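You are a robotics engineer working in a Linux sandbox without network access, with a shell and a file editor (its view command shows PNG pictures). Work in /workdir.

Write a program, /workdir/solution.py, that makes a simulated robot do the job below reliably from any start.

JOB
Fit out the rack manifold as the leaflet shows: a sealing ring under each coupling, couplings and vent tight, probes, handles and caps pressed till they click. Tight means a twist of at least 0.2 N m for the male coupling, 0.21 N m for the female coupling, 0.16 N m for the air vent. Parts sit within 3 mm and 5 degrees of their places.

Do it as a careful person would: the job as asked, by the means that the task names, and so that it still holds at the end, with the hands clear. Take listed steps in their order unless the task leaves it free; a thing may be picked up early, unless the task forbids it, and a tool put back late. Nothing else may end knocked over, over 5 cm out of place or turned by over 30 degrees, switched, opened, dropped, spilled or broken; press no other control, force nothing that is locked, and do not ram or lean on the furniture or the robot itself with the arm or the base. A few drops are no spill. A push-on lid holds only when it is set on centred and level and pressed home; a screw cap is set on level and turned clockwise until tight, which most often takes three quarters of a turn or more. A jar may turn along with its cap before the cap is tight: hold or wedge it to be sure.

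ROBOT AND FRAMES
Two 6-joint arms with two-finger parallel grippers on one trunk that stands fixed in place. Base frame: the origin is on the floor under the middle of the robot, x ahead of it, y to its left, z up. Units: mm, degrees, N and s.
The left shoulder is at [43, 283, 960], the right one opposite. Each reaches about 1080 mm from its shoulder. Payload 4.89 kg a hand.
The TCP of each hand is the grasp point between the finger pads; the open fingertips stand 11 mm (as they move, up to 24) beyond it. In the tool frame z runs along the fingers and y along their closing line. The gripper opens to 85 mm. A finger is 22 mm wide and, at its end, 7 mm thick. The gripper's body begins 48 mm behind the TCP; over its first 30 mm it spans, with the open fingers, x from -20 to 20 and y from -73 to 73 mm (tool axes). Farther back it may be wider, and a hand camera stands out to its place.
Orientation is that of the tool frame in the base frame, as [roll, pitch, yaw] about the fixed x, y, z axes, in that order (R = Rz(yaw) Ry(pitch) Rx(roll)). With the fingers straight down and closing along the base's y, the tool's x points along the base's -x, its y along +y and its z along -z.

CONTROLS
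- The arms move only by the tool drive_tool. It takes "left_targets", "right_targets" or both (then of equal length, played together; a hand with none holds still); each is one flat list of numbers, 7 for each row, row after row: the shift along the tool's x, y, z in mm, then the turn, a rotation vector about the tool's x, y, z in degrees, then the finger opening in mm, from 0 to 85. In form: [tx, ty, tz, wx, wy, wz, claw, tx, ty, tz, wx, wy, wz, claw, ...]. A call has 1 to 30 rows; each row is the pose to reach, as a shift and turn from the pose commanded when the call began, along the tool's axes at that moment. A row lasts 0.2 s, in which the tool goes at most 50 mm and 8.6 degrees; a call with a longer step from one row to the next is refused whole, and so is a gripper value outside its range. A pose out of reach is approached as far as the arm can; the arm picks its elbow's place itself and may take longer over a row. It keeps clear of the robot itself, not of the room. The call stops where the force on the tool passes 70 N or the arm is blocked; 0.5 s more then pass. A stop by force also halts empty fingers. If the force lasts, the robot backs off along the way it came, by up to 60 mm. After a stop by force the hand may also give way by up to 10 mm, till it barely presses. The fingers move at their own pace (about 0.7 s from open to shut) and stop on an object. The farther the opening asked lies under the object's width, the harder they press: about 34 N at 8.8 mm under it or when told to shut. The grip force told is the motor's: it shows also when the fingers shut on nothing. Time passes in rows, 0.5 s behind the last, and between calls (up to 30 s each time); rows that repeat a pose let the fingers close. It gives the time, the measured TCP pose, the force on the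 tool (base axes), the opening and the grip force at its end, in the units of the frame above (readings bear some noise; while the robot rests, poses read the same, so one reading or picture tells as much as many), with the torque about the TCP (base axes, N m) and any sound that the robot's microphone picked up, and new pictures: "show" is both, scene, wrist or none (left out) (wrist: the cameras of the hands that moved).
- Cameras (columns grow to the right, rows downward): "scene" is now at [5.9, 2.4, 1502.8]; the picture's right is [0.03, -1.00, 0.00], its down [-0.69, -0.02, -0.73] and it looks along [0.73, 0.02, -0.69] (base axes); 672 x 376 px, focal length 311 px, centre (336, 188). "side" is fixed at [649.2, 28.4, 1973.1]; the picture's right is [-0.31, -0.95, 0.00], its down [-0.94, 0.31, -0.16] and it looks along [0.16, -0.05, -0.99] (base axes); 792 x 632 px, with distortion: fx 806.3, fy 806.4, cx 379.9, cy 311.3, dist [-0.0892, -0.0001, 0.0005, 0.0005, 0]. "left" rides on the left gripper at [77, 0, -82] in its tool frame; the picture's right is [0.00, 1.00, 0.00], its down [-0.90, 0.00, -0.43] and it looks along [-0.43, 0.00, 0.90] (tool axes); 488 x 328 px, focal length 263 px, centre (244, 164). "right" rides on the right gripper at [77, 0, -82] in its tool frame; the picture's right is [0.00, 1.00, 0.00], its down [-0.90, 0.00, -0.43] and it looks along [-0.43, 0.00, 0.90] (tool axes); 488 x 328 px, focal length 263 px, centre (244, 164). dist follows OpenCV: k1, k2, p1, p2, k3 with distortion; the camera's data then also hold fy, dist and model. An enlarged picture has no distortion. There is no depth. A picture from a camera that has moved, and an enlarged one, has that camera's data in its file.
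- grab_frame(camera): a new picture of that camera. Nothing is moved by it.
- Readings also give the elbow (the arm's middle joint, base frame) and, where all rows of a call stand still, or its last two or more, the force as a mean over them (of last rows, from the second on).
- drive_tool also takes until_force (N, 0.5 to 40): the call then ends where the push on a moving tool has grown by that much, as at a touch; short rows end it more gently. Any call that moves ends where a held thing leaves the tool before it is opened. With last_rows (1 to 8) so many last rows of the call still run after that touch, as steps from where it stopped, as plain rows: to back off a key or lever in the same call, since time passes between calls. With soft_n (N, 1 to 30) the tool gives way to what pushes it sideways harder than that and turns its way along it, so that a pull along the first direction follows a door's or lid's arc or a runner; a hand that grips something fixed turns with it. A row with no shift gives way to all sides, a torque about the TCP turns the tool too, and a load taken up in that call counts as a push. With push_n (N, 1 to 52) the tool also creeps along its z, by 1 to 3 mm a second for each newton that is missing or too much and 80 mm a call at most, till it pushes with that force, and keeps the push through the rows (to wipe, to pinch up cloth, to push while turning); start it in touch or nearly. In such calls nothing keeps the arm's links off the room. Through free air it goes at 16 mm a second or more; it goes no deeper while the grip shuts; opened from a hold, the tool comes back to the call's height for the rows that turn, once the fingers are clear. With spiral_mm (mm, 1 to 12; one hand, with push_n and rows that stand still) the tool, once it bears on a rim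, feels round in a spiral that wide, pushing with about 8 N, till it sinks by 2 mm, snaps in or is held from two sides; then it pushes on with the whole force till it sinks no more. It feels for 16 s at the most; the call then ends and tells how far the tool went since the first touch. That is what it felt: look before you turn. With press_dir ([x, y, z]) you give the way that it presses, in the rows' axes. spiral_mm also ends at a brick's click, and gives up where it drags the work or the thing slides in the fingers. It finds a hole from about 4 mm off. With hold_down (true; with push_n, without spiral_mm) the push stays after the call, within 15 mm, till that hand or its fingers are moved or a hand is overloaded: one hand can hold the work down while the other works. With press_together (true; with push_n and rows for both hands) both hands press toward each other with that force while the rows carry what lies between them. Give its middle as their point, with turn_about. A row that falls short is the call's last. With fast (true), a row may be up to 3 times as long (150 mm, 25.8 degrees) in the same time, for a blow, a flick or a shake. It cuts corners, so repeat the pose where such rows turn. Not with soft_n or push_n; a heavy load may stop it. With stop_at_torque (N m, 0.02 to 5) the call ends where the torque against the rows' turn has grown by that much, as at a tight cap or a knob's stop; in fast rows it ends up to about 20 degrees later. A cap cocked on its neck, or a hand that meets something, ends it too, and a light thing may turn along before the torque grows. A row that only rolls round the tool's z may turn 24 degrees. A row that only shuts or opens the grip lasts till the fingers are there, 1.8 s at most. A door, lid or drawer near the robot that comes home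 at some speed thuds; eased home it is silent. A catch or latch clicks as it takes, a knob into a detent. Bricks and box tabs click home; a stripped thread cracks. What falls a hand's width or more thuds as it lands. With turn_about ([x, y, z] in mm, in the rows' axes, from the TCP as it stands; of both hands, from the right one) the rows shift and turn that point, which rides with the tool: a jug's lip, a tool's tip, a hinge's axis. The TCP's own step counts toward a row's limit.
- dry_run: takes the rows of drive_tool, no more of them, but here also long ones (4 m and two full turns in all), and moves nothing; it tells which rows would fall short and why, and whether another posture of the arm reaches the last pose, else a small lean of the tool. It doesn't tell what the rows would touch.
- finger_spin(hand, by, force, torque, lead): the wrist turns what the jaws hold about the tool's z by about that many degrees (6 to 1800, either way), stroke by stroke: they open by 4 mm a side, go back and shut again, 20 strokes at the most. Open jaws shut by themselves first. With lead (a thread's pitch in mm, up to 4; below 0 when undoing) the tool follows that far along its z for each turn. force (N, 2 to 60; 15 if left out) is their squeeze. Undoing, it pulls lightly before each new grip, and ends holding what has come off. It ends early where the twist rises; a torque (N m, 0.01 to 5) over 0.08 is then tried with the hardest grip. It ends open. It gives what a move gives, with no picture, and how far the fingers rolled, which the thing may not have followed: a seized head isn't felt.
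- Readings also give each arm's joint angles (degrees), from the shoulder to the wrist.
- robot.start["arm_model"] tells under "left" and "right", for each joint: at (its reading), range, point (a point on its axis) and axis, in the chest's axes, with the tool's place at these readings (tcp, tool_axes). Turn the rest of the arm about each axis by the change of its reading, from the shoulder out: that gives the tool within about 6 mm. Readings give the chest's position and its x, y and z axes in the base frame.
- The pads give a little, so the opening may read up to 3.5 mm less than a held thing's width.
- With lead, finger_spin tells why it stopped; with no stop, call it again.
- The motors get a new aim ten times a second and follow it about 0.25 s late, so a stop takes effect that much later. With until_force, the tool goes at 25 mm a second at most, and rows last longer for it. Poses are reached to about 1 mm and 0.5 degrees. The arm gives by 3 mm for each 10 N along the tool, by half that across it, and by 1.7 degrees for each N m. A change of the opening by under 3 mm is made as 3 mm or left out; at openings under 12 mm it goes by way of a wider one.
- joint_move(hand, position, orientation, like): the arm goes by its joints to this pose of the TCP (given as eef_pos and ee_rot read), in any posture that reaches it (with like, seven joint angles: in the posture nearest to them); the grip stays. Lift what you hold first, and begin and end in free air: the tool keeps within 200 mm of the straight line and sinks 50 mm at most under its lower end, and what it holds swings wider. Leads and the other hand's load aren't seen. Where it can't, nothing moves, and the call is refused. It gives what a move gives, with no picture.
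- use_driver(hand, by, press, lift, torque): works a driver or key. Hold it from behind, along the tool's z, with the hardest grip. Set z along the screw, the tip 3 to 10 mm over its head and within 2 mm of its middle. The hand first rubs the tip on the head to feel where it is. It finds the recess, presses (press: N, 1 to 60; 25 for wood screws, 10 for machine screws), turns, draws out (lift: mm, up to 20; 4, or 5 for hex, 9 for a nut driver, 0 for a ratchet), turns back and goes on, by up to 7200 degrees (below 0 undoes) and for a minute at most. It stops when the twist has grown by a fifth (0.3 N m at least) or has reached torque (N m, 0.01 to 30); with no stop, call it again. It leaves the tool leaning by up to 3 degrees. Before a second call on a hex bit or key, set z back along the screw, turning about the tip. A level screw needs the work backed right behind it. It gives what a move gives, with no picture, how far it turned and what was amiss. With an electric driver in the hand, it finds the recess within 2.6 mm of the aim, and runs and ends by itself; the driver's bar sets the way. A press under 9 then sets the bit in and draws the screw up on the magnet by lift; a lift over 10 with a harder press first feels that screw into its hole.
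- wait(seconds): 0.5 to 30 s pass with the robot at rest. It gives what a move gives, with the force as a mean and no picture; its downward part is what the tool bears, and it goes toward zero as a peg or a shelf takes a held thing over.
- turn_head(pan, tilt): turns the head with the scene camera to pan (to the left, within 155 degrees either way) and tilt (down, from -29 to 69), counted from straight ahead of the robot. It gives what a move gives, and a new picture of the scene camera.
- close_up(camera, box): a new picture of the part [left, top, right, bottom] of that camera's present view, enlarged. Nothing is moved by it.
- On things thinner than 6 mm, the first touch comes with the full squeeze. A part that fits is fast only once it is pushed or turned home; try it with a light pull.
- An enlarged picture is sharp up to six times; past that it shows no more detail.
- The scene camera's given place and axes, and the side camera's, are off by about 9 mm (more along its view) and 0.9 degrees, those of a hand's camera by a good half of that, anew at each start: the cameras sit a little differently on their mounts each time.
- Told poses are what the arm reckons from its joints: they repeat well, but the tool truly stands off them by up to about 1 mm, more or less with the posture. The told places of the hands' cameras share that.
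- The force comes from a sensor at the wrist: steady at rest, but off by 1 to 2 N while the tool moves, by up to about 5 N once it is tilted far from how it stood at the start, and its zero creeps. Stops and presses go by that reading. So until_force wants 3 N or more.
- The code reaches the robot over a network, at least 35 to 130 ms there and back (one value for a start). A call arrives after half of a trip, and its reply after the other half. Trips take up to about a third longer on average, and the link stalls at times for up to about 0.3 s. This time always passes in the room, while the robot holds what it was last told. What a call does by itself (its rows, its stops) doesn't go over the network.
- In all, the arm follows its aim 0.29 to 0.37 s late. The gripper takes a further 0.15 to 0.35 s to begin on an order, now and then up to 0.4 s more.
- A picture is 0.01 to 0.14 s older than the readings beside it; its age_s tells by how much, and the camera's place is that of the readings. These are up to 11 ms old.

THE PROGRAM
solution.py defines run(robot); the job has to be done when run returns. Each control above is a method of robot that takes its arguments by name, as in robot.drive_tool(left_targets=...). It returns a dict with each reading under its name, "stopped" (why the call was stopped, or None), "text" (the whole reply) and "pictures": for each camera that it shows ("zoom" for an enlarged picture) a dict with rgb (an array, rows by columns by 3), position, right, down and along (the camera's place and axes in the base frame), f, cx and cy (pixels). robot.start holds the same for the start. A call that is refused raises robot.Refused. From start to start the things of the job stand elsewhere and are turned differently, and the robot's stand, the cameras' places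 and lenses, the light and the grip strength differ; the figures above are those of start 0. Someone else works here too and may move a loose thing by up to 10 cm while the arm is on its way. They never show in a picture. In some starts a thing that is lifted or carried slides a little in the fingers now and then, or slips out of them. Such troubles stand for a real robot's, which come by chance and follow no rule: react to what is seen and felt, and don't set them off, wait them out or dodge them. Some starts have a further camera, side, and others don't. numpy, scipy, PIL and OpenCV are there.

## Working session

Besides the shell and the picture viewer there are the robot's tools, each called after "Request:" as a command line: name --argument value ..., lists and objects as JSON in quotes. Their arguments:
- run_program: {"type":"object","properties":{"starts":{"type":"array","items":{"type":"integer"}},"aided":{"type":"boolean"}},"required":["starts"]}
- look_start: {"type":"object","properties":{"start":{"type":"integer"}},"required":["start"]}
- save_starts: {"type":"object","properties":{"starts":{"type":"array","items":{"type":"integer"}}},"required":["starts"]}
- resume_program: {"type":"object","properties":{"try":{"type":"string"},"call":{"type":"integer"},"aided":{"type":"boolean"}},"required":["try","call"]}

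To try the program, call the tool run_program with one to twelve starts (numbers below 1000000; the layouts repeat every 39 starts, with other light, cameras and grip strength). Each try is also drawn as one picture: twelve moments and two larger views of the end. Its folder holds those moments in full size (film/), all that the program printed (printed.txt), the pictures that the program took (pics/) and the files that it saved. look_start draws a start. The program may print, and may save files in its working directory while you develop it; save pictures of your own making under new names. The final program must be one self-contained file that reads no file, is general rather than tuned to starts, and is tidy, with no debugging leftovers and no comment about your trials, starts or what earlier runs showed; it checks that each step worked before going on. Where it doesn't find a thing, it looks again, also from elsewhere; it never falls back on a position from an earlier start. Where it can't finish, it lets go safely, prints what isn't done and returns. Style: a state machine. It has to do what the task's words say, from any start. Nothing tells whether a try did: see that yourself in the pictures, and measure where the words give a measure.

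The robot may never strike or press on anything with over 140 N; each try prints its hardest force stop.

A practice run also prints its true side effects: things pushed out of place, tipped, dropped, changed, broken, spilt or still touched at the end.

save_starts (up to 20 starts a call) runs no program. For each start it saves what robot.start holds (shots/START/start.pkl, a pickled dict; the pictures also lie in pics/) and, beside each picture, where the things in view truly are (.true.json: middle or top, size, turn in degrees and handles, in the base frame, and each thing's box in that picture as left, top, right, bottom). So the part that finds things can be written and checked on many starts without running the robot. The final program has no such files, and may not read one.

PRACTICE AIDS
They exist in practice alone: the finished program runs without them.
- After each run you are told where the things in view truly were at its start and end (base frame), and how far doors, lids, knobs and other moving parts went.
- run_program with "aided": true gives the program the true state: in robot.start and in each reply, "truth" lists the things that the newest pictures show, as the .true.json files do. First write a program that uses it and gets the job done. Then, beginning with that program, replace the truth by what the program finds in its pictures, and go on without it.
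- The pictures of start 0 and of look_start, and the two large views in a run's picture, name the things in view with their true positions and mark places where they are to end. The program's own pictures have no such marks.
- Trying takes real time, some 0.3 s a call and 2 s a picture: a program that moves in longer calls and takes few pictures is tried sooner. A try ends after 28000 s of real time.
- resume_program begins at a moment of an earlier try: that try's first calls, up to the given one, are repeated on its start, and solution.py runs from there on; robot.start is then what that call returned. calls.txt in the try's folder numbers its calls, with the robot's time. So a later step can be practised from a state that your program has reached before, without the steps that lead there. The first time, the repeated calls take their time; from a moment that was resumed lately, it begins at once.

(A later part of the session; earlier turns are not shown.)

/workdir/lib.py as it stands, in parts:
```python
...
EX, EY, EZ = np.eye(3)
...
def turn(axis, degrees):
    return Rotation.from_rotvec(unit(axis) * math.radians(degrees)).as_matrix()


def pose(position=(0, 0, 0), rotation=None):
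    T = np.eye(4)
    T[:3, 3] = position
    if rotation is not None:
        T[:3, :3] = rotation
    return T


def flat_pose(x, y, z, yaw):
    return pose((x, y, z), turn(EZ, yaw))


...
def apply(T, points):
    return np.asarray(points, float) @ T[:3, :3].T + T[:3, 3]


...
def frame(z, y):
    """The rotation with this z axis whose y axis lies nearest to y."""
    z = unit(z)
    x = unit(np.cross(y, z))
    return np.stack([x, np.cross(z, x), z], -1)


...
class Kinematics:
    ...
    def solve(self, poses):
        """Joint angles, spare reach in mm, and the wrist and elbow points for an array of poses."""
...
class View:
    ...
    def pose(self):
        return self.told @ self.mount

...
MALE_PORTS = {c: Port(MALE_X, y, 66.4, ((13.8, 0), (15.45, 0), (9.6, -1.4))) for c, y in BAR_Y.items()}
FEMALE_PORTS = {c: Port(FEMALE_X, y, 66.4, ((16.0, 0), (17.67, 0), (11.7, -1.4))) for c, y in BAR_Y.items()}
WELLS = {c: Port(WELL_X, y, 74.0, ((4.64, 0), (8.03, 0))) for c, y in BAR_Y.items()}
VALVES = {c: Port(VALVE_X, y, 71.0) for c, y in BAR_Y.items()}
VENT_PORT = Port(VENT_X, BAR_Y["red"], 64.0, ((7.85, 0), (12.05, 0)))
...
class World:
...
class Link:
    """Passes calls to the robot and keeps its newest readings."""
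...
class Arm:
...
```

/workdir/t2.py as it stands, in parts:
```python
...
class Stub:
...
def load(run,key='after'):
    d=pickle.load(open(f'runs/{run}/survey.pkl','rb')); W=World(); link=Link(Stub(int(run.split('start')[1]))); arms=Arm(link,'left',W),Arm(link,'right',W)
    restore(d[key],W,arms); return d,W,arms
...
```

Request:
resume_program --try "runs/016_start0" --call 589 --aided true

```text
start 0: the program ran to its end; ended at 985 s after 111 calls; force stops 0; side effects: none; picture: runs/017_start0/film.png
truly, at the start (base frame, mm): rack manifold middle [790.0, 17.0, 777.0], turned -90.0 degrees; small sealing ring middle [701.0, 271.0, 761.0], turned -84.0 degrees; large sealing ring middle [695.0, 326.0, 761.0], turned -84.0 degrees; small sealing ring middle [763.0, 278.0, 761.0], turned -84.0 degrees; large sealing ring middle [756.0, 333.0, 761.0], turned -84.0 degrees; male coupling middle [915.0, -64.0, 752.0], turned 124.0 degrees; small dust cap middle [615.0, -246.0, 750.0], turned 22.0 degrees; female coupling middle [842.0, -290.0, 764.0], turned -27.0 degrees; large dust cap middle [976.0, -380.0, 747.0], turned 54.0 degrees; temperature probe middle [937.0, 214.0, 749.0], turned -119.0 degrees; valve handle middle [940.0, 299.0, 747.0], turned -136.0 degrees; male coupling middle [727.0, -285.0, 762.0], turned 163.0 degrees; small dust cap middle [940.0, -131.0, 750.0], turned 136.0 degrees; female coupling middle [831.0, -204.0, 764.0], turned -111.0 degrees; large dust cap middle [925.0, -236.0, 747.0], turned -154.0 degrees; temperature probe middle [821.0, 268.0, 759.0], turned 171.0 degrees
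truly, at the end (base frame, mm): rack manifold middle [790.0, 17.0, 777.0], turned -90.0 degrees; small sealing ring middle [748.0, 44.0, 806.0], turned -134.0 degrees; large sealing ring middle [748.0, -20.0, 806.0], turned -135.0 degrees; small sealing ring middle [832.0, 45.0, 806.0], turned -137.0 degrees; large sealing ring middle [832.0, -20.0, 806.0], turned -136.0 degrees; male coupling middle [748.0, 45.0, 825.0], turned -71.0 degrees; small dust cap middle [748.0, 45.0, 848.0], turned 35.0 degrees; female coupling middle [842.0, -290.0, 764.0], turned -27.0 degrees; large dust cap middle [976.0, -380.0, 747.0], turned 54.0 degrees; temperature probe middle [748.0, -70.0, 822.0], turned -166.0 degrees; valve handle middle [748.0, 122.0, 812.0], turned -89.0 degrees; male coupling middle [727.0, -285.0, 762.0], turned 163.0 degrees; small dust cap middle [940.0, -131.0, 750.0], turned 136.0 degrees; female coupling middle [831.0, -204.0, 764.0], turned -111.0 degrees; large dust cap middle [925.0, -236.0, 747.0], turned -154.0 degrees; temperature probe middle [832.0, -70.0, 822.0], turned 47.0 degrees
w 8 (left hand): the force on the tool changed by as much as was asked; the commanded pose now lies on the row's line, as far along as th
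  spiral probe moved [-4.4 -0.9 -9.8] F [ 0.3 -0.5  7.3] dt 12.7 {'stopped': 'stopped in row 2 (left hand): it sank and bears again, or is held from two sides; the commanded pose is now the measured one', 'the left tool went since the first touch': [-3.9, -0.8, -9.5], 'stopped in row 2 (left hand)': 'it sank and bears again, or is held from two sides; the commanded pose is now the measured one'}
   touch top z 862.3
   15 n 632 z 885.7 F [-0.5  0.7 15.4] | : [1.5, 43.3]
   30 n 633 z 878.5 F [ 0.4  4.3 29.5] | : [1.5, 43.3]
   45 n 634 z 873.2 F [ 0.   6.  44.1] | heard: snap
   touch top z 849.1
[('temperature probe', [748.0, -70.0, 822.0], -166.0, 1)] [('rack manifold', [790.0, 17.0, 777.0], -90.0, 0)]
   pre-grasp white probe q 0.58 moved 0.4 turn 2.3
   grip white probe width 55.1 of 55 force 33.8 tilt 7 patch on pad [ 4.   0.  -4.5]
   in hand white probe q 0.61 open 55.1 shift [-0.12  0.12  0.4 ] axis [-4.16  0.15 -0.06]
   in hand white probe q 0.49 open 55.1 shift [-0.38  0.19  0.42] axis [-3.2   0.09 -0.09]
   set down white probe True dz 1.6 F [-0.9  0.5  1.4] tilt 0 [560.68  75.93 764.74]
   pre-grasp white probe q 0.64 moved 0.3 turn 1.5
   grip white probe width 17.8 of 18 force 28.3 tilt 40 patch on pad [ 2.  -0.  -1.5]
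   in hand white probe q 0.42 open 17.8 shift [-0.09 -0.04 -0.25] axis [-0.02  0.03 -0.02]
   port 0 [ 0.37 -2.06  0.  ] 0.83
CHECKPOINT 686 probe over t 953.1 real 153
[-0.24 -0.73 -0.64]
   probe down 19.2 n 687 z 860.3 F [0.3 0.  1.2] | stopped in row 8 (left hand): the force on the tool changed by as much as was asked; the commanded pose now lies on the row's line, as far along as th
  spiral probe moved [ -1.2   0.2 -14.7] F [ 0.5 -0.2  2. ] dt 6.8 {'stopped': 'stopped in row 2 (left hand): it sank and bears again, or is held from two sides; the commanded pose is now the measured one', 'the left tool went since the first touch': [-1.3, -0.1, -14.6], 'stopped in row 2 (left hand)': 'it sank and bears again, or is held from two sides; the commanded pose is now the measured one'}
   touch top z 855.1
   15 n 694 z 878.7 F [-2.   0.1 15. ] | : [1.5, 43.3]
   30 n 695 z 873.0 F [-7.   0.5 29.5] | heard: snap
   45 n 696 z 872.9 F [-9.7  2.2 45.1] | : [1.5, 43.3]
   touch top z 849.4
[('temperature probe', [748.0, -70.0, 822.0], -166.0, 0)] [('rack manifold', [790.0, 17.0, 777.0], -90.0, 0)]
```

```bash
cd /workdir && head -16 runs/017_start0/printed.txt | cut -c1-260
```

```text
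   handle down 0.6 n 595 z 838.7 F [-1.   0.2  2.2] | stopped in row 7 (left hand): the force on the tool changed by as much as was asked; the commanded pose now lies on the row's line, as far along as th
  spiral handle moved [-3.6 -0.9 -9.7] F [-0.3  0.   2.9] dt 6.5 {'stopped': 'stopped in row 2 (left hand): it sank and bears again, or is held from two sides; the commanded pose is now the measured one', 'the left tool went since the first touch': [-3.4, -1.0
   in grip n 597 z 827.4 F [-9.5  3.5 33.7] | heard: snap
   rest n 599 z 827.3 F [-9.3  3.5 33.4] | : [1.5, 43.3]
[('valve handle', [748.0, 122.0, 812.0], -89.0, 0), ('valve handle', [678.0, 425.0, 750.0], 175.0, 124)] [('rack manifold', [790.0, 17.0, 777.0], -90.0, 0)]
   pre-grasp white probe q 0.72 moved 0.3 turn 0.3
   grip white probe width 17.8 of 18 force 24.4 tilt 43 patch on pad [-2.  0.  0.]
   in hand white probe q 0.31 open 17.8 shift [-0.34  0.44  0.45] axis [ 0.5  -0.16 -0.59]
   port 0 [ 0.44 -2.9   0.  ] 0.57
CHECKPOINT 624 probe over t 855.3 real 53
[ 0.74  0.19 -0.64]
   probe down 19.6 n 625 z 861.1 F [ 0.6 -0.7  6.5] | stopped in row 8 (left hand): the force on the tool changed by as much as was asked; the commanded pose now lies on the row's line, as far along as th
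  spiral probe moved [-4.4 -0.9 -9.8] F [ 0.3 -0.5  7.3] dt 12.7 {'stopped': 'stopped in row 2 (left hand): it sank and bears again, or is held from two sides; the commanded pose is now the measured one', 'the left tool went since the first touch': [-3.9, -0.8
   touch top z 862.3
   15 n 632 z 885.7 F [-0.5  0.7 15.4] | : [1.5, 43.3]
   30 n 633 z 878.5 F [ 0.4  4.3 29.5] | : [1.5, 43.3]
```

```bash
cd /workdir
cat > t3.py <<'E'
from t2 import *
for n in range(39):
    t=json.load(open(glob.glob(f'shots/{n}/pics/*scene.true.json')[0]))
    t=t if isinstance(t,list) else t.get('things',t)
    m=[x for x in t if 'manifold' in x['name']]
    if not m: print(n,'no'); continue
    m=m[0]; c=m.get('centre',m.get('middle')); M=flat_pose(c[0],c[1],740,m.get('yaw',m.get('turn')))
    W=World(); link=Link(Stub(n)); arms=Arm(link,'left',W),Arm(link,'right',W)
    out=[]
    for name,ports,h in (('male',MALE_PORTS,(110,150)),('fem',FEMALE_PORTS,(110,150)),('vent',{0:VENT_PORT},(110,150)),('well',WELLS,(130,150)),('valve',VALVES,(85,130))):
        sl=[]
        for p in ports.values():
            P=apply(M,(p.x,p.y,0))
            sl.append(max(min(a.model.solve(pose(P+z*EZ,frame(-EZ,EY)))[1] for z in h) for a in arms))
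        out.append(f'{name} {min(sl):.0f}')
    if any(float(o.split()[1])<25 for o in out): print(n,c[:2],m.get('yaw'),out)
a=arms[0]
for z in (750,800,850,900,950,1000): print(z,[max(r for r in range(700,1200,2) if a.model.solve(pose((60+r,420,z),turn(EY,-t)@frame(-EZ,EY)))[1]>5) for t in (0,3,5,10,20,30,45)])
E
python3 t3.py
```

```text
2 [791.0, 18.0] 176.0 ['male 56', 'fem 110', 'vent 193', 'well 150', 'valve -6']
3 [824.0, 10.0] 95.0 ['male 3', 'fem 25', 'vent 147', 'well 49', 'valve 33']
6 [813.0, 44.0] -22.0 ['male 88', 'fem 31', 'vent -73', 'well -18', 'valve 168']
8 [811.0, -27.0] -86.0 ['male 14', 'fem 36', 'vent 66', 'well 51', 'valve 56']
12 [774.0, 32.0] 169.0 ['male 70', 'fem 118', 'vent 211', 'well 162', 'valve 10']
13 [827.0, 21.0] -89.0 ['male 18', 'fem 4', 'vent 43', 'well 24', 'valve 53']
14 [791.0, 123.0] 1.0 ['male 124', 'fem 67', 'vent -0', 'well 22', 'valve 196']
16 [805.0, -18.0] -90.0 ['male 20', 'fem 41', 'vent 79', 'well 60', 'valve 57']
21 [890.0, 117.0] -90.0 ['male -6', 'fem -27', 'vent -48', 'well -47', 'valve 18']
23 [840.0, 17.0] -90.0 ['male 4', 'fem -5', 'vent 35', 'well 15', 'valve 37']
24 [768.0, -32.0] 179.0 ['male 66', 'fem 121', 'vent 241', 'well 163', 'valve 2']
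37 [840.0, -33.0] -90.0 ['male -12', 'fem 15', 'vent 50', 'well 33', 'valve 19']
750 [920, 934, 942, 962, 998, 1028, 1056]
800 [916, 930, 938, 960, 998, 1028, 1062]
850 [910, 924, 932, 954, 994, 1028, 1064]
900 [900, 914, 924, 946, 986, 1022, 1062]
950 [888, 902, 910, 934, 978, 1016, 1058]
1000 [870, 886, 896, 918, 964, 1004, 1052]
```

```bash
cd /workdir && ls && wc -l src/*.py exp/*.py && cat build.py
```

```text
build.py
dev.py
ed.py
exp
fake.py
last.py
lib.py
ortho_all.py
pics
runs
shots
solution.py
src
start0
t1.py
t2.py
t3.py
t4.py
t5.py
t6.py
t7.py
t8.py
t_kin.py
tile.py
util_dump.py
zo.py
   104 src/a_geometry.py
    65 src/b_kinematics.py
   118 src/c_camera.py
   196 src/d_shapes.py
   216 src/e_fitting.py
   107 src/f_parts.py
   164 src/g_world.py
   264 src/h_arm.py
   195 src/j_survey.py
   212 src/k_grips.py
    98 src/l_handling.py
    35 exp/common.py
    47 exp/devtools.py
    53 exp/e1.py
    33 exp/e2.py
    24 exp/e3.py
    47 exp/e4.py
    23 exp/e5.py
    41 exp/e6.py
    16 exp/e7.py
  2058 total
"""usage: build.py [exp/x.py]  -> solution.py ; also writes lib.py (sources only) for offline use"""
import glob, sys
src=''.join(open(f).read() for f in sorted(glob.glob('/workdir/src/*.py')))
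open('/workdir/lib.py','w').write(src)
if len(sys.argv)>1:
    src+='\n\n'+open('/workdir/exp/devtools.py').read()+'\n\n'+open('/workdir/exp/common.py').read()+'\n\n'+open(sys.argv[1]).read()
open('/workdir/solution.py','w').write(src.rstrip()+'\n')
```

```bash
cd /workdir && cat src/a_geometry.py src/b_kinematics.py src/c_camera.py src/d_shapes.py
```

```text
import collections
import copy
import functools
import itertools
import math
from dataclasses import dataclass, field

import cv2
import numpy as np
from scipy import ndimage
from scipy.optimize import least_squares
from scipy.spatial import ConvexHull
from scipy.spatial.transform import Rotation

# ---------------------------------------------------------------------------
# Geometry. Poses are 4 x 4 matrices, lengths are in mm, angles in degrees.
# ---------------------------------------------------------------------------

EX, EY, EZ = np.eye(3)


def unit(v):
    v = np.asarray(v, float)
    return v / np.maximum(np.linalg.norm(v, axis=-1, keepdims=True), 1e-12)


def norm(v):
    return np.linalg.norm(v, axis=-1)


def turn(axis, degrees):
    return Rotation.from_rotvec(unit(axis) * math.radians(degrees)).as_matrix()


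def pose(position=(0, 0, 0), rotation=None):
    T = np.eye(4)
    T[:3, 3] = position
    if rotation is not None:
        T[:3, :3] = rotation
    return T


def flat_pose(x, y, z, yaw):
    return pose((x, y, z), turn(EZ, yaw))


def inverse(T):
    return pose(-T[:3, :3].T @ T[:3, 3], T[:3, :3].T)


def apply(T, points):
    return np.asarray(points, float) @ T[:3, :3].T + T[:3, 3]


def carried(poses, points):
    """The points as each of an array of poses carries them."""
    poses = np.asarray(poses)
    return points @ np.swapaxes(poses[..., :3, :3], -1, -2) + poses[..., None, :3, 3]


def shifted(T, shift):
    """The pose moved along the base axes; an array of shifts gives an array of poses."""
    shift = np.asarray(shift, float)
    moved = np.array(np.broadcast_to(T, np.broadcast_shapes(np.shape(T), shift.shape[:-1] + (4, 4))))
    moved[..., :3, 3] += shift
    return moved


def twist(vector):
    """A pose from a shift and a rotation vector in degrees."""
    return pose(vector[:3], Rotation.from_rotvec(np.radians(vector[3:6])).as_matrix())


def untwist(T):
    return np.r_[T[:3, 3], np.degrees(Rotation.from_matrix(T[:3, :3]).as_rotvec())]


def frame(z, y):
    """The rotation with this z axis whose y axis lies nearest to y."""
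    z = unit(z)
    x = unit(np.cross(y, z))
    return np.stack([x, np.cross(z, x), z], -1)


def heading(degrees):
    return np.array([math.cos(math.radians(degrees)), math.sin(math.radians(degrees)), 0.0])


def bearing(v):
    return math.degrees(math.atan2(v[1], v[0]))


def angle_between(a, b):
    return math.degrees(math.acos(np.clip(unit(a) @ unit(b), -1, 1)))


def wrap(degrees, period=360.0):
    return (degrees + period / 2) % period - period / 2


def blend(A, B, share):
    step = untwist(inverse(A) @ B)
    return A @ twist(step * share)


# ---------------------------------------------------------------------------
# Arm kinematics
# ---------------------------------------------------------------------------

class Kinematics:
    """Closed-form model of one arm in its elbow-up posture; the left arm mirrors the right."""

    def __init__(self, model, chest):
        point, axis = np.array(model["point"]), np.array(model["axis"])
        self.mirror = np.array([1.0, -np.sign(point[0, 1]), 1.0])
        self.base = (point[0] + chest) * self.mirror
        self.limits = np.array(model["range"])[[0, 1, 3, 4, 5, 6]]
        across = unit(axis[1])
        in_plane = lambda v: norm(v - (v @ across) * across)
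        self.upper = in_plane(point[3] - point[1])
        self.fore = in_plane(point[4] - point[3])
        self.side = abs((point[5] - point[0]) @ across)
        self.wrist_side = abs((point[5] - point[4]) @ across)
        tcp = np.array(model["tcp"])
        self.wrist = abs((tcp - point[5]) @ unit(axis[5]))
        self.hand = abs((tcp - point[5]) @ unit(axis[6]))

    def solve(self, poses):
        """Joint angles, spare reach in mm, and the wrist and elbow points for an array of poses."""
        T = np.asarray(poses)
        x, z = T[..., :3, 0] * self.mirror, T[..., :3, 2] * self.mirror
        centre = T[..., :3, 3] * self.mirror - self.hand * z - self.base
        span = np.maximum(norm(centre[..., :2]), self.side + 1)
        q1 = np.arctan2(centre[..., 1], centre[..., 0]) - np.arcsin(self.side / span)
        out = np.stack([np.cos(q1), np.sin(q1), 0 * q1], -1)
        across = np.cross(EZ, out)
        q5 = np.arccos(np.clip((z * across).sum(-1), -1, 1))
        link = unit(np.cross(z, across))
        pitch = np.arctan2(-link[..., 2], (link * out).sum(-1))
        knuckle = centre - self.wrist * link
        r, h = (knuckle * out).sum(-1), knuckle[..., 2]
        reach = np.hypot(r, h)
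        bend = (reach ** 2 - self.upper ** 2 - self.fore ** 2) / (2 * self.upper * self.fore)
        q3 = np.arccos(np.clip(bend, -1, 1))
        q2 = np.arctan2(r, h) - np.arctan2(self.fore * np.sin(q3), self.upper + self.fore * np.cos(q3))
        q6 = np.arctan2((np.cross(-link, x) * z).sum(-1), -(link * x).sum(-1))
        joints = np.degrees(np.stack([q1, q2, q3, q2 + q3 - pitch, q5, q6], -1))
        elbow = self.upper * (np.sin(q2)[..., None] * out + np.cos(q2)[..., None] * EZ)
        points = np.stack([centre, knuckle, knuckle - self.wrist_side * across, elbow], -2)
        return joints, self.upper + self.fore - reach, (points + self.base) * self.mirror

    def reaches(self, poses, spare=8.0):
        joints, slack, _ = self.solve(poses)
        within = ((joints > self.limits[:, 0] + 4) & (joints < self.limits[:, 1] - 4)).all(-1)
        return within & (slack > spare) & (slack < 560) & (abs(joints[..., 4] - 90) < 68)

    def forward(self, joints):
        q1, q2, q3, q4, q5, q6 = joints
        out = heading(q1)
        across = np.cross(EZ, out)
        ray = lambda a: math.sin(math.radians(a)) * out + math.cos(math.radians(a)) * EZ
        link = ray(q2 + q3 - q4 + 90)
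        z = turn(link, 90 - q5) @ -ray(q2 + q3 - q4)
        x = turn(z, q6) @ -link
        position = (self.base + self.upper * ray(q2) + self.fore * ray(q2 + q3) + self.side * across
                    + self.wrist * link + self.hand * z)
        x, z = x * self.mirror, z * self.mirror
        return pose(position * self.mirror, np.stack([x, np.cross(z, x), z], -1))


# ---------------------------------------------------------------------------
# Pictures
# ---------------------------------------------------------------------------

class View:
    """One picture with its camera; mount is the camera's correction found by calibration."""

    def __init__(self, picture, mount=None, balance=(1.0, 1.0, 1.0)):
        self.rgb, self.balance = np.asarray(picture["rgb"]), np.float32(balance)
        self.gripper = []
        self.told = pose(picture["position"], frame(picture["along"], picture["down"]))
        self.mount = np.eye(4) if mount is None else mount
        self.f = float(picture["f"])
        self.centre = np.array([picture["cx"], picture["cy"]], float) - 0.5
        self.size = np.array(self.rgb.shape[1::-1])

    @property
    def pose(self):
        return self.told @ self.mount

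    @property
    def eye(self):
        return self.pose[:3, 3]

    def project(self, points):
        p = apply(inverse(self.pose), points)
        return p[..., :2] / np.maximum(p[..., 2:], 1.0) * self.f + self.centre

    def rays(self, pixels):
        p = (np.asarray(pixels, float) - self.centre) / self.f
        return unit(np.concatenate([p, np.ones_like(p[..., :1])], -1) @ self.pose[:3, :3].T)

    def on_level(self, pixels, z):
        rays = self.rays(pixels)
        return self.eye + rays * (z - self.eye[2]) / np.minimum(rays[..., 2:], -1e-3)

    def scale(self, point):
        """Pixels per mm at this point."""
        return self.f / max(apply(inverse(self.pose), point)[2], 1.0)

    def shows(self, points, border=0):
        p = self.project(points)
        return ((p >= border) & (p <= self.size - 1 - border)).all(-1)

    def colours(self):
        """Red, green and blue with the cast taken out, in units of the table's brightness."""
        image = cv2.GaussianBlur(self.rgb.astype(np.float32), (0, 0), 0.7) * self.balance + 10
        r, g, b = np.moveaxis(image[::3, ::3], -1, 0)
        plain = abs(b - g) < 0.1 * (b + g)
        table, tray = plain & (g - r > 0.1 * (g + r)), plain & (abs(g - r) < 0.05 * (g + r))
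        level = 125.0
        if table.mean() > 0.04:
            level = np.percentile(g[table], 65)
        elif tray.mean() > 0.2:
            level = 1.8 * np.percentile(g[tray], 50)
        return image / np.float32(np.clip(level, 70, 180))

    def contrasts(self):
        """For each paint an image that is near 1 on that paint and near 0 or below elsewhere."""
        r, g, b = np.moveaxis(self.colours, -1, 0)
        rg, gb = (r - g) / (r + g), (g - b) / (g + b)
        coloured = np.maximum(abs(gb) - 0.06, 0) * 12 + np.maximum(abs(rg) - 0.03, 0) * 10
        return {"red": (rg - 0.6 * gb.clip(0) - 0.05) / 0.5, "blue": np.minimum((-gb - 0.06) / 0.24, (b - g) / 0.25),
                "brass": (gb - 0.05 - 2 * np.maximum(rg - 0.2, 0)) / 0.4,
                "orange": np.minimum(rg / 0.19, gb / 0.13) - np.maximum(rg - 0.33, 0) * 10,
                "green": np.minimum((gb - 0.01) / 0.12, -rg / 0.2), "tan": np.minimum(gb / 0.16, (rg + 0.06) / 0.12),
                "white": np.minimum((r - 0.65) / 0.75, 2 - coloured), "steel": np.minimum((g - 0.45) / 0.5, 1.2 - coloured),
                "table": np.minimum(-rg / 0.12, 2 - 14 * abs(gb)),
                "black": np.minimum((1.1 - g) / 0.5, np.minimum(1.2 + 10 * rg, 2 - 10 * np.maximum(abs(gb), rg)))}

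    def edges(self, paint):
        """The image in which a paint's border falls off, or all colours for one that mirrors its surroundings."""
        if paint == "steel":
            return self.colours
        return self.contrasts[paint].clip(-0.4, 1.3)

    def share(self, paint):
        """How surely each pixel has this paint, from 0 to 1."""
        return ((self.contrasts[paint] - 0.25) * 2).clip(0, 1)


def colour_balance(rgb):
    """The gains that give the table its own hue in this picture."""
    r, g, b = np.moveaxis(np.asarray(rgb, np.float32) + 10, -1, 0)
    table = (g - r > 0.08 * (g + r)) & (abs(b - g) < 0.1 * (b + g)) & (g > 60)
    if table.mean() < 0.02:
        return np.ones(3)
    return np.array([np.clip(0.72 / np.median((r / g)[table]), 0.93, 1.07), 1.0, 0.99 / np.median((b / g)[table])])


def sample(image, pixels):
    """Bilinear lookup at an array of (column, row) places."""
    p = np.asarray(pixels, np.float32)
    grid = p.reshape(-1, p.shape[-2], 2)
    out = cv2.remap(image, grid, None, cv2.INTER_LINEAR, borderMode=cv2.BORDER_REPLICATE)
    return out.reshape(p.shape[:-1] + image.shape[2:])


def find_edges(image, pixels, normals, reach):
    """How far along each normal the image falls most steeply, and by how much it falls there."""
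    step = max(reach / 7.0, 0.7)
    count = int(math.ceil(reach / step))
    along = np.arange(-count - 3, count + 4) * step
    profile = sample(image, pixels[:, None] + normals[:, None] * along[:, None]).astype(np.float32)
    kernel = np.array([0.35, 0.8, 1.0, 0, -1.0, -0.8, -0.35], np.float32) / 2.15
    fall = np.lib.stride_tricks.sliding_window_view(profile, 7, axis=1) @ kernel
    if fall.ndim == 3:
        fall = norm(fall)
    along = along[3:-3]
    best = np.argmax(fall * (1 - 0.5 * (along / along[-1]) ** 2), 1).clip(1, len(along) - 2)
    rows = np.arange(len(best))
    a, b, c = fall[rows, best - 1], fall[rows, best], fall[rows, best + 1]
    fine = np.clip(0.5 * (a - c) / np.minimum(a - 2 * b + c, -1e-6), -1, 1)
    return along[best] + fine * step, b



# ---------------------------------------------------------------------------
# Shapes. A part's z runs from the end that goes down to the end that stays up.
# ---------------------------------------------------------------------------

class Piece:
    """A convex lump of one paint. For clearance it counts as its bounding box or cylinder."""

    def __init__(self, paint, corners, is_round=False):
        self.paint, self.corners, self.is_round = paint, np.asarray(corners, float), is_round
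        low, high = self.corners.min(0), self.corners.max(0)
        self.middle, self.half = (low + high) / 2, (high - low) / 2
        if is_round:
            self.half[:2] = self.half[:2].max()


def circle(radius, z, x=0.0, y=0.0, count=32):
    a = np.arange(count) * 2 * np.pi / count + np.pi / 2
    return np.stack([x + radius * np.cos(a), y + radius * np.sin(a), np.full(count, z)], 1)


def barrel(paint, diameter, low, high, x=0.0, y=0.0, bevel=0.0):
    r = diameter / 2
    levels = [(r, low + bevel), (r, high - bevel)] + ([(r - bevel, low), (r - bevel, high)] if bevel else [])
    return Piece(paint, np.vstack([circle(radius, z, x, y) for radius, z in levels]), True)


def nut(paint, across, low, high, x=0.0, y=0.0):
    return Piece(paint, np.vstack([circle(across / math.sqrt(3), z, x, y, 6) for z in (low, high)]), True)


def block(paint, xs, ys, zs):
    return Piece(paint, [(x, y, z) for x in xs for y in ys for z in zs])


def prism(paint, axis, ends, outline):
    return Piece(paint, [np.insert(np.array(corner, float), axis, end) for corner in outline for end in ends])


class Shape:
    def __init__(self, *pieces):
        self.pieces = pieces
        self.middles = np.array([p.middle for p in pieces], np.float32)
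        self.halves = np.array([p.half for p in pieces], np.float32)
        self.rounds = np.array([p.is_round for p in pieces])
        self.corners = np.vstack([p.corners for p in pieces])
        self.low, self.high = self.corners.min(0), self.corners.max(0)
        self.middle = (self.low + self.high) / 2
        self.radius = norm(self.corners - self.middle).max()
        self.skins = {}

    def gaps(self, points):
        """The signed distance of each point from each piece."""
        q = np.abs(np.asarray(points, np.float32)[..., None, :] - self.middles)
        x = np.where(self.rounds, np.hypot(q[..., 0], q[..., 1]), q[..., 0]) - self.halves[:, 0]
        y = np.where(self.rounds, np.float32(-1e3), q[..., 1] - self.halves[:, 1])
        z = q[..., 2] - self.halves[:, 2]
        deepest = np.maximum(np.maximum(x, y), z)
        return np.where(deepest < 0, deepest, np.sqrt(x.clip(0) ** 2 + y.clip(0) ** 2 + z.clip(0) ** 2))

    def skin(self, spacing):
        """Points all over the surface, about this far apart."""
        if spacing not in self.skins:
            found = []
            for piece in self.pieces:
                for a, b, c in piece.corners[ConvexHull(piece.corners).simplices]:
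                    n = math.ceil(2 * max(norm(b - a), norm(c - a), norm(c - b)) / spacing)
                    i, j = np.nonzero(np.add.outer(np.arange(n + 1), np.arange(n + 1)) <= n)
                    found.append(a + np.outer(i / n, b - a) + np.outer(j / n, c - a))
            points = np.vstack(found)
            points = points[np.argsort(-norm(points - self.middle))]
            points = points[np.unique(np.floor(points / spacing), axis=0, return_index=True)[1]]
            self.skins[spacing] = np.vstack([points] + [p.corners for p in self.pieces if len(p.corners) < 30])
        return self.skins[spacing]


class Thing:
    """A shape in the room; its pose is None while its whereabouts are unknown."""

    def __init__(self, name, shape, at=None):
        self.name, self.shape, self.pose = name, shape, at

    @property
    def middle(self):
        return apply(self.pose, self.shape.middle)

    def gaps(self, points):
        return self.shape.gaps(apply(inverse(self.pose), points))


def male_coupling(colour):
    return Shape(barrel("steel", 16.4, 0, 11, bevel=0.8), nut(colour, 24, 11, 25), barrel(colour, 22, 25, 37),
                 barrel("steel", 12, 37, 57, bevel=0.8))


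def female_coupling(colour):
    return Shape(barrel("steel", 20.6, 0, 11, bevel=0.8), nut(colour, 28, 11, 25), barrel(colour, 28.6, 25, 48, bevel=0.8),
                 barrel("steel", 24.6, 48, 61, bevel=0.8))


def air_vent(colour):
    return Shape(barrel(colour, 12.6, 0, 10), nut(colour, 20, 10, 18), barrel(colour, 32, 18, 56, bevel=2.5),
                 barrel("black", 10, 56, 63.5))


def probe(colour):
    return Shape(barrel("steel", 6, 0, 19), barrel(colour, 18, 19, 45.5, bevel=0.8), barrel("steel", 12, 45.5, 55))


def valve_handle(colour):
    wing = np.array([(10, 2.2), (22.2, 8.8), (25, 12.8), (25, 21), (22.5, 23.2), (10, 17.8)])
    crown = [(side * y, z) for y, z in ((6.7, 12.4), (6.7, 18.2), (5, 20)) for side in (-1, 1)]
    return Shape(block(colour, (-11.3, 11.3), (-7.5, 7.5), (0, 12.4)), prism(colour, 0, (-10.5, 10.5), crown),
                 *(prism(colour, 1, (-3.7, 3.7), wing * (side, 1)) for side in (-1, 1)))


def dust_cap(diameter, height):
    return lambda colour: Shape(barrel(colour, diameter, 0, height, bevel=0.5))


def sealing_ring(outer, inner):
    return lambda colour: Shape(barrel(colour, outer, 0, 2.8), barrel("hole", inner, -0.01, 2.81))


BAR_Y = {"red": 42.0, "blue": -42.0}
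BAR_TOP = 53.0
VALVE_X, MALE_X, FEMALE_X, WELL_X, VENT_X = -104.0, -26.7, 38.2, 88.1, 142.9


def manifold_shape():
    pieces = [block("black", xs, (-82, 82), (0, 17)) for xs in ((-104, -75), (113.5, 143))]
    for colour, y in BAR_Y.items():
        def section(half, grown=0.0):
            a, b = half + grown, half - 3 + grown
            return [(y + p * s, 35 + q * t) for p, q in ((a, b), (b, a)) for s in (-1, 1) for t in (-1, 1)]
        pieces += [prism("steel", 0, (-132, 166), section(18)), prism("steel", 0, (-167, -132), section(16)),
                   prism(colour, 0, (-73.2, -55), section(18, 0.2)), block(colour, (-25, 75), (y - 18.2, y - 18), (24, 46)),
                   nut("brass", 21, BAR_TOP, 59, VALVE_X, y),
                   block("brass", (VALVE_X - 4.5, VALVE_X + 4.5), (y - 2.5, y + 2.5), (59, 71)),
                   barrel("steel", 30.9, BAR_TOP, 66.6, MALE_X, y), barrel("steel", 35.3, BAR_TOP, 66.6, FEMALE_X, y),
                   barrel("steel", 16, BAR_TOP, 74, WELL_X, y), barrel("steel", 24.1, BAR_TOP, 64, VENT_X, y)]
    return Shape(*pieces)


def manifold_marks():
    """The coloured bands and the valves, by which the manifold is recognised."""
    return Shape(*(piece for colour, y in BAR_Y.items() for piece in (
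        block(colour, (-73.2, -55), (y - 18, y + 18), (BAR_TOP - 4, BAR_TOP)), nut("brass", 21, BAR_TOP, 59, VALVE_X, y))))


def tray_shape(length, width, *posts):
    return Shape(block("black", (-length / 2, length / 2), (-width / 2, width / 2), (0, 10)),
                 *(barrel("black", diameter, 10, top, x, y) for diameter, top, x, y in posts))


RING_TRAY = tray_shape(191, 170, *((d, 20, x, y) for x in (-62, 0) for d, y in ((25, 0), (20, -55))),
                       (16, 30, 62, 0), (16, 30, 62, -55))
SOCKET_TRAY = tray_shape(190, 178, *((d, 20, x, y) for x in (-62, 0) for d, y in ((28.5, 0), (24, 60))), (22, 20, 62, -61))
CARTON = Shape(block("tan", (-59, 59), (-79, 79), (0, 63)))
LEAFLET = Shape(*(block("print", (15 * k, 15 * k + 60), (-210, 210), (0, 26 * k + 26)) for k in range(10)))


def finger_tip(opening):
    """How far the fingertips stand beyond the TCP."""
    return math.sqrt(57 ** 2 - (opening / 2 - 5.5) ** 2) - 32.7


@functools.lru_cache(None)
def finger_shape(opening):
    tip, w = finger_tip(opening), opening / 2
    pieces = []
    for side in ((1, 1), (-1, 1)):
        backing = np.array([(w + 7, tip - 6.5), (w + 13.5, tip - 13), (w + 13.5, tip - 44), (w + 7, tip - 44)])
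        pieces += [block("hand", (-11, 11), (side[0] * w, side[0] * (w + 7)), (tip - 37.5, tip)),
                   prism("hand", 0, (-7, 7), backing * side)]
    return Shape(*pieces)


@functools.lru_cache(None)
def link_shape(opening):
    """The levers that carry the fingers."""
    tip, w = finger_tip(opening), opening / 2
    y, z = np.interp(opening, (0, 30, 85), (56, 61, 62)), np.interp(opening, (0, 30, 85), (-64, -71, -88))
    outer = np.array([(w + 7, tip - 40), (w + 28, tip - 44), (w + 32, tip - 50), (y + 7, z), (y, z - 8), (30, -95)])
    inner = np.array([(w + 2, tip - 39), (w + 12, tip - 37), (20, -80), (7, -80)])
    return Shape(*(prism("hand", 0, (-half, half), outline * side)
                   for side in ((1, 1), (-1, 1)) for half, outline in ((13.5, outer), (19.5, inner))))


@functools.lru_cache(None)
def hand_shape():
    """The gripper's body with the camera."""
    return Shape(block("hand", (-20, 20), (-18, 18), (-100, -48)), barrel("hand", 78, -190, -98),
                 block("hand", (-53, 38), (-17, 17), (-122, -82)), block("hand", (64, 99), (-14, 14), (-117, -80)),
                 block("hand", (30, 80), (-8, 8), (-140, -100)))
```

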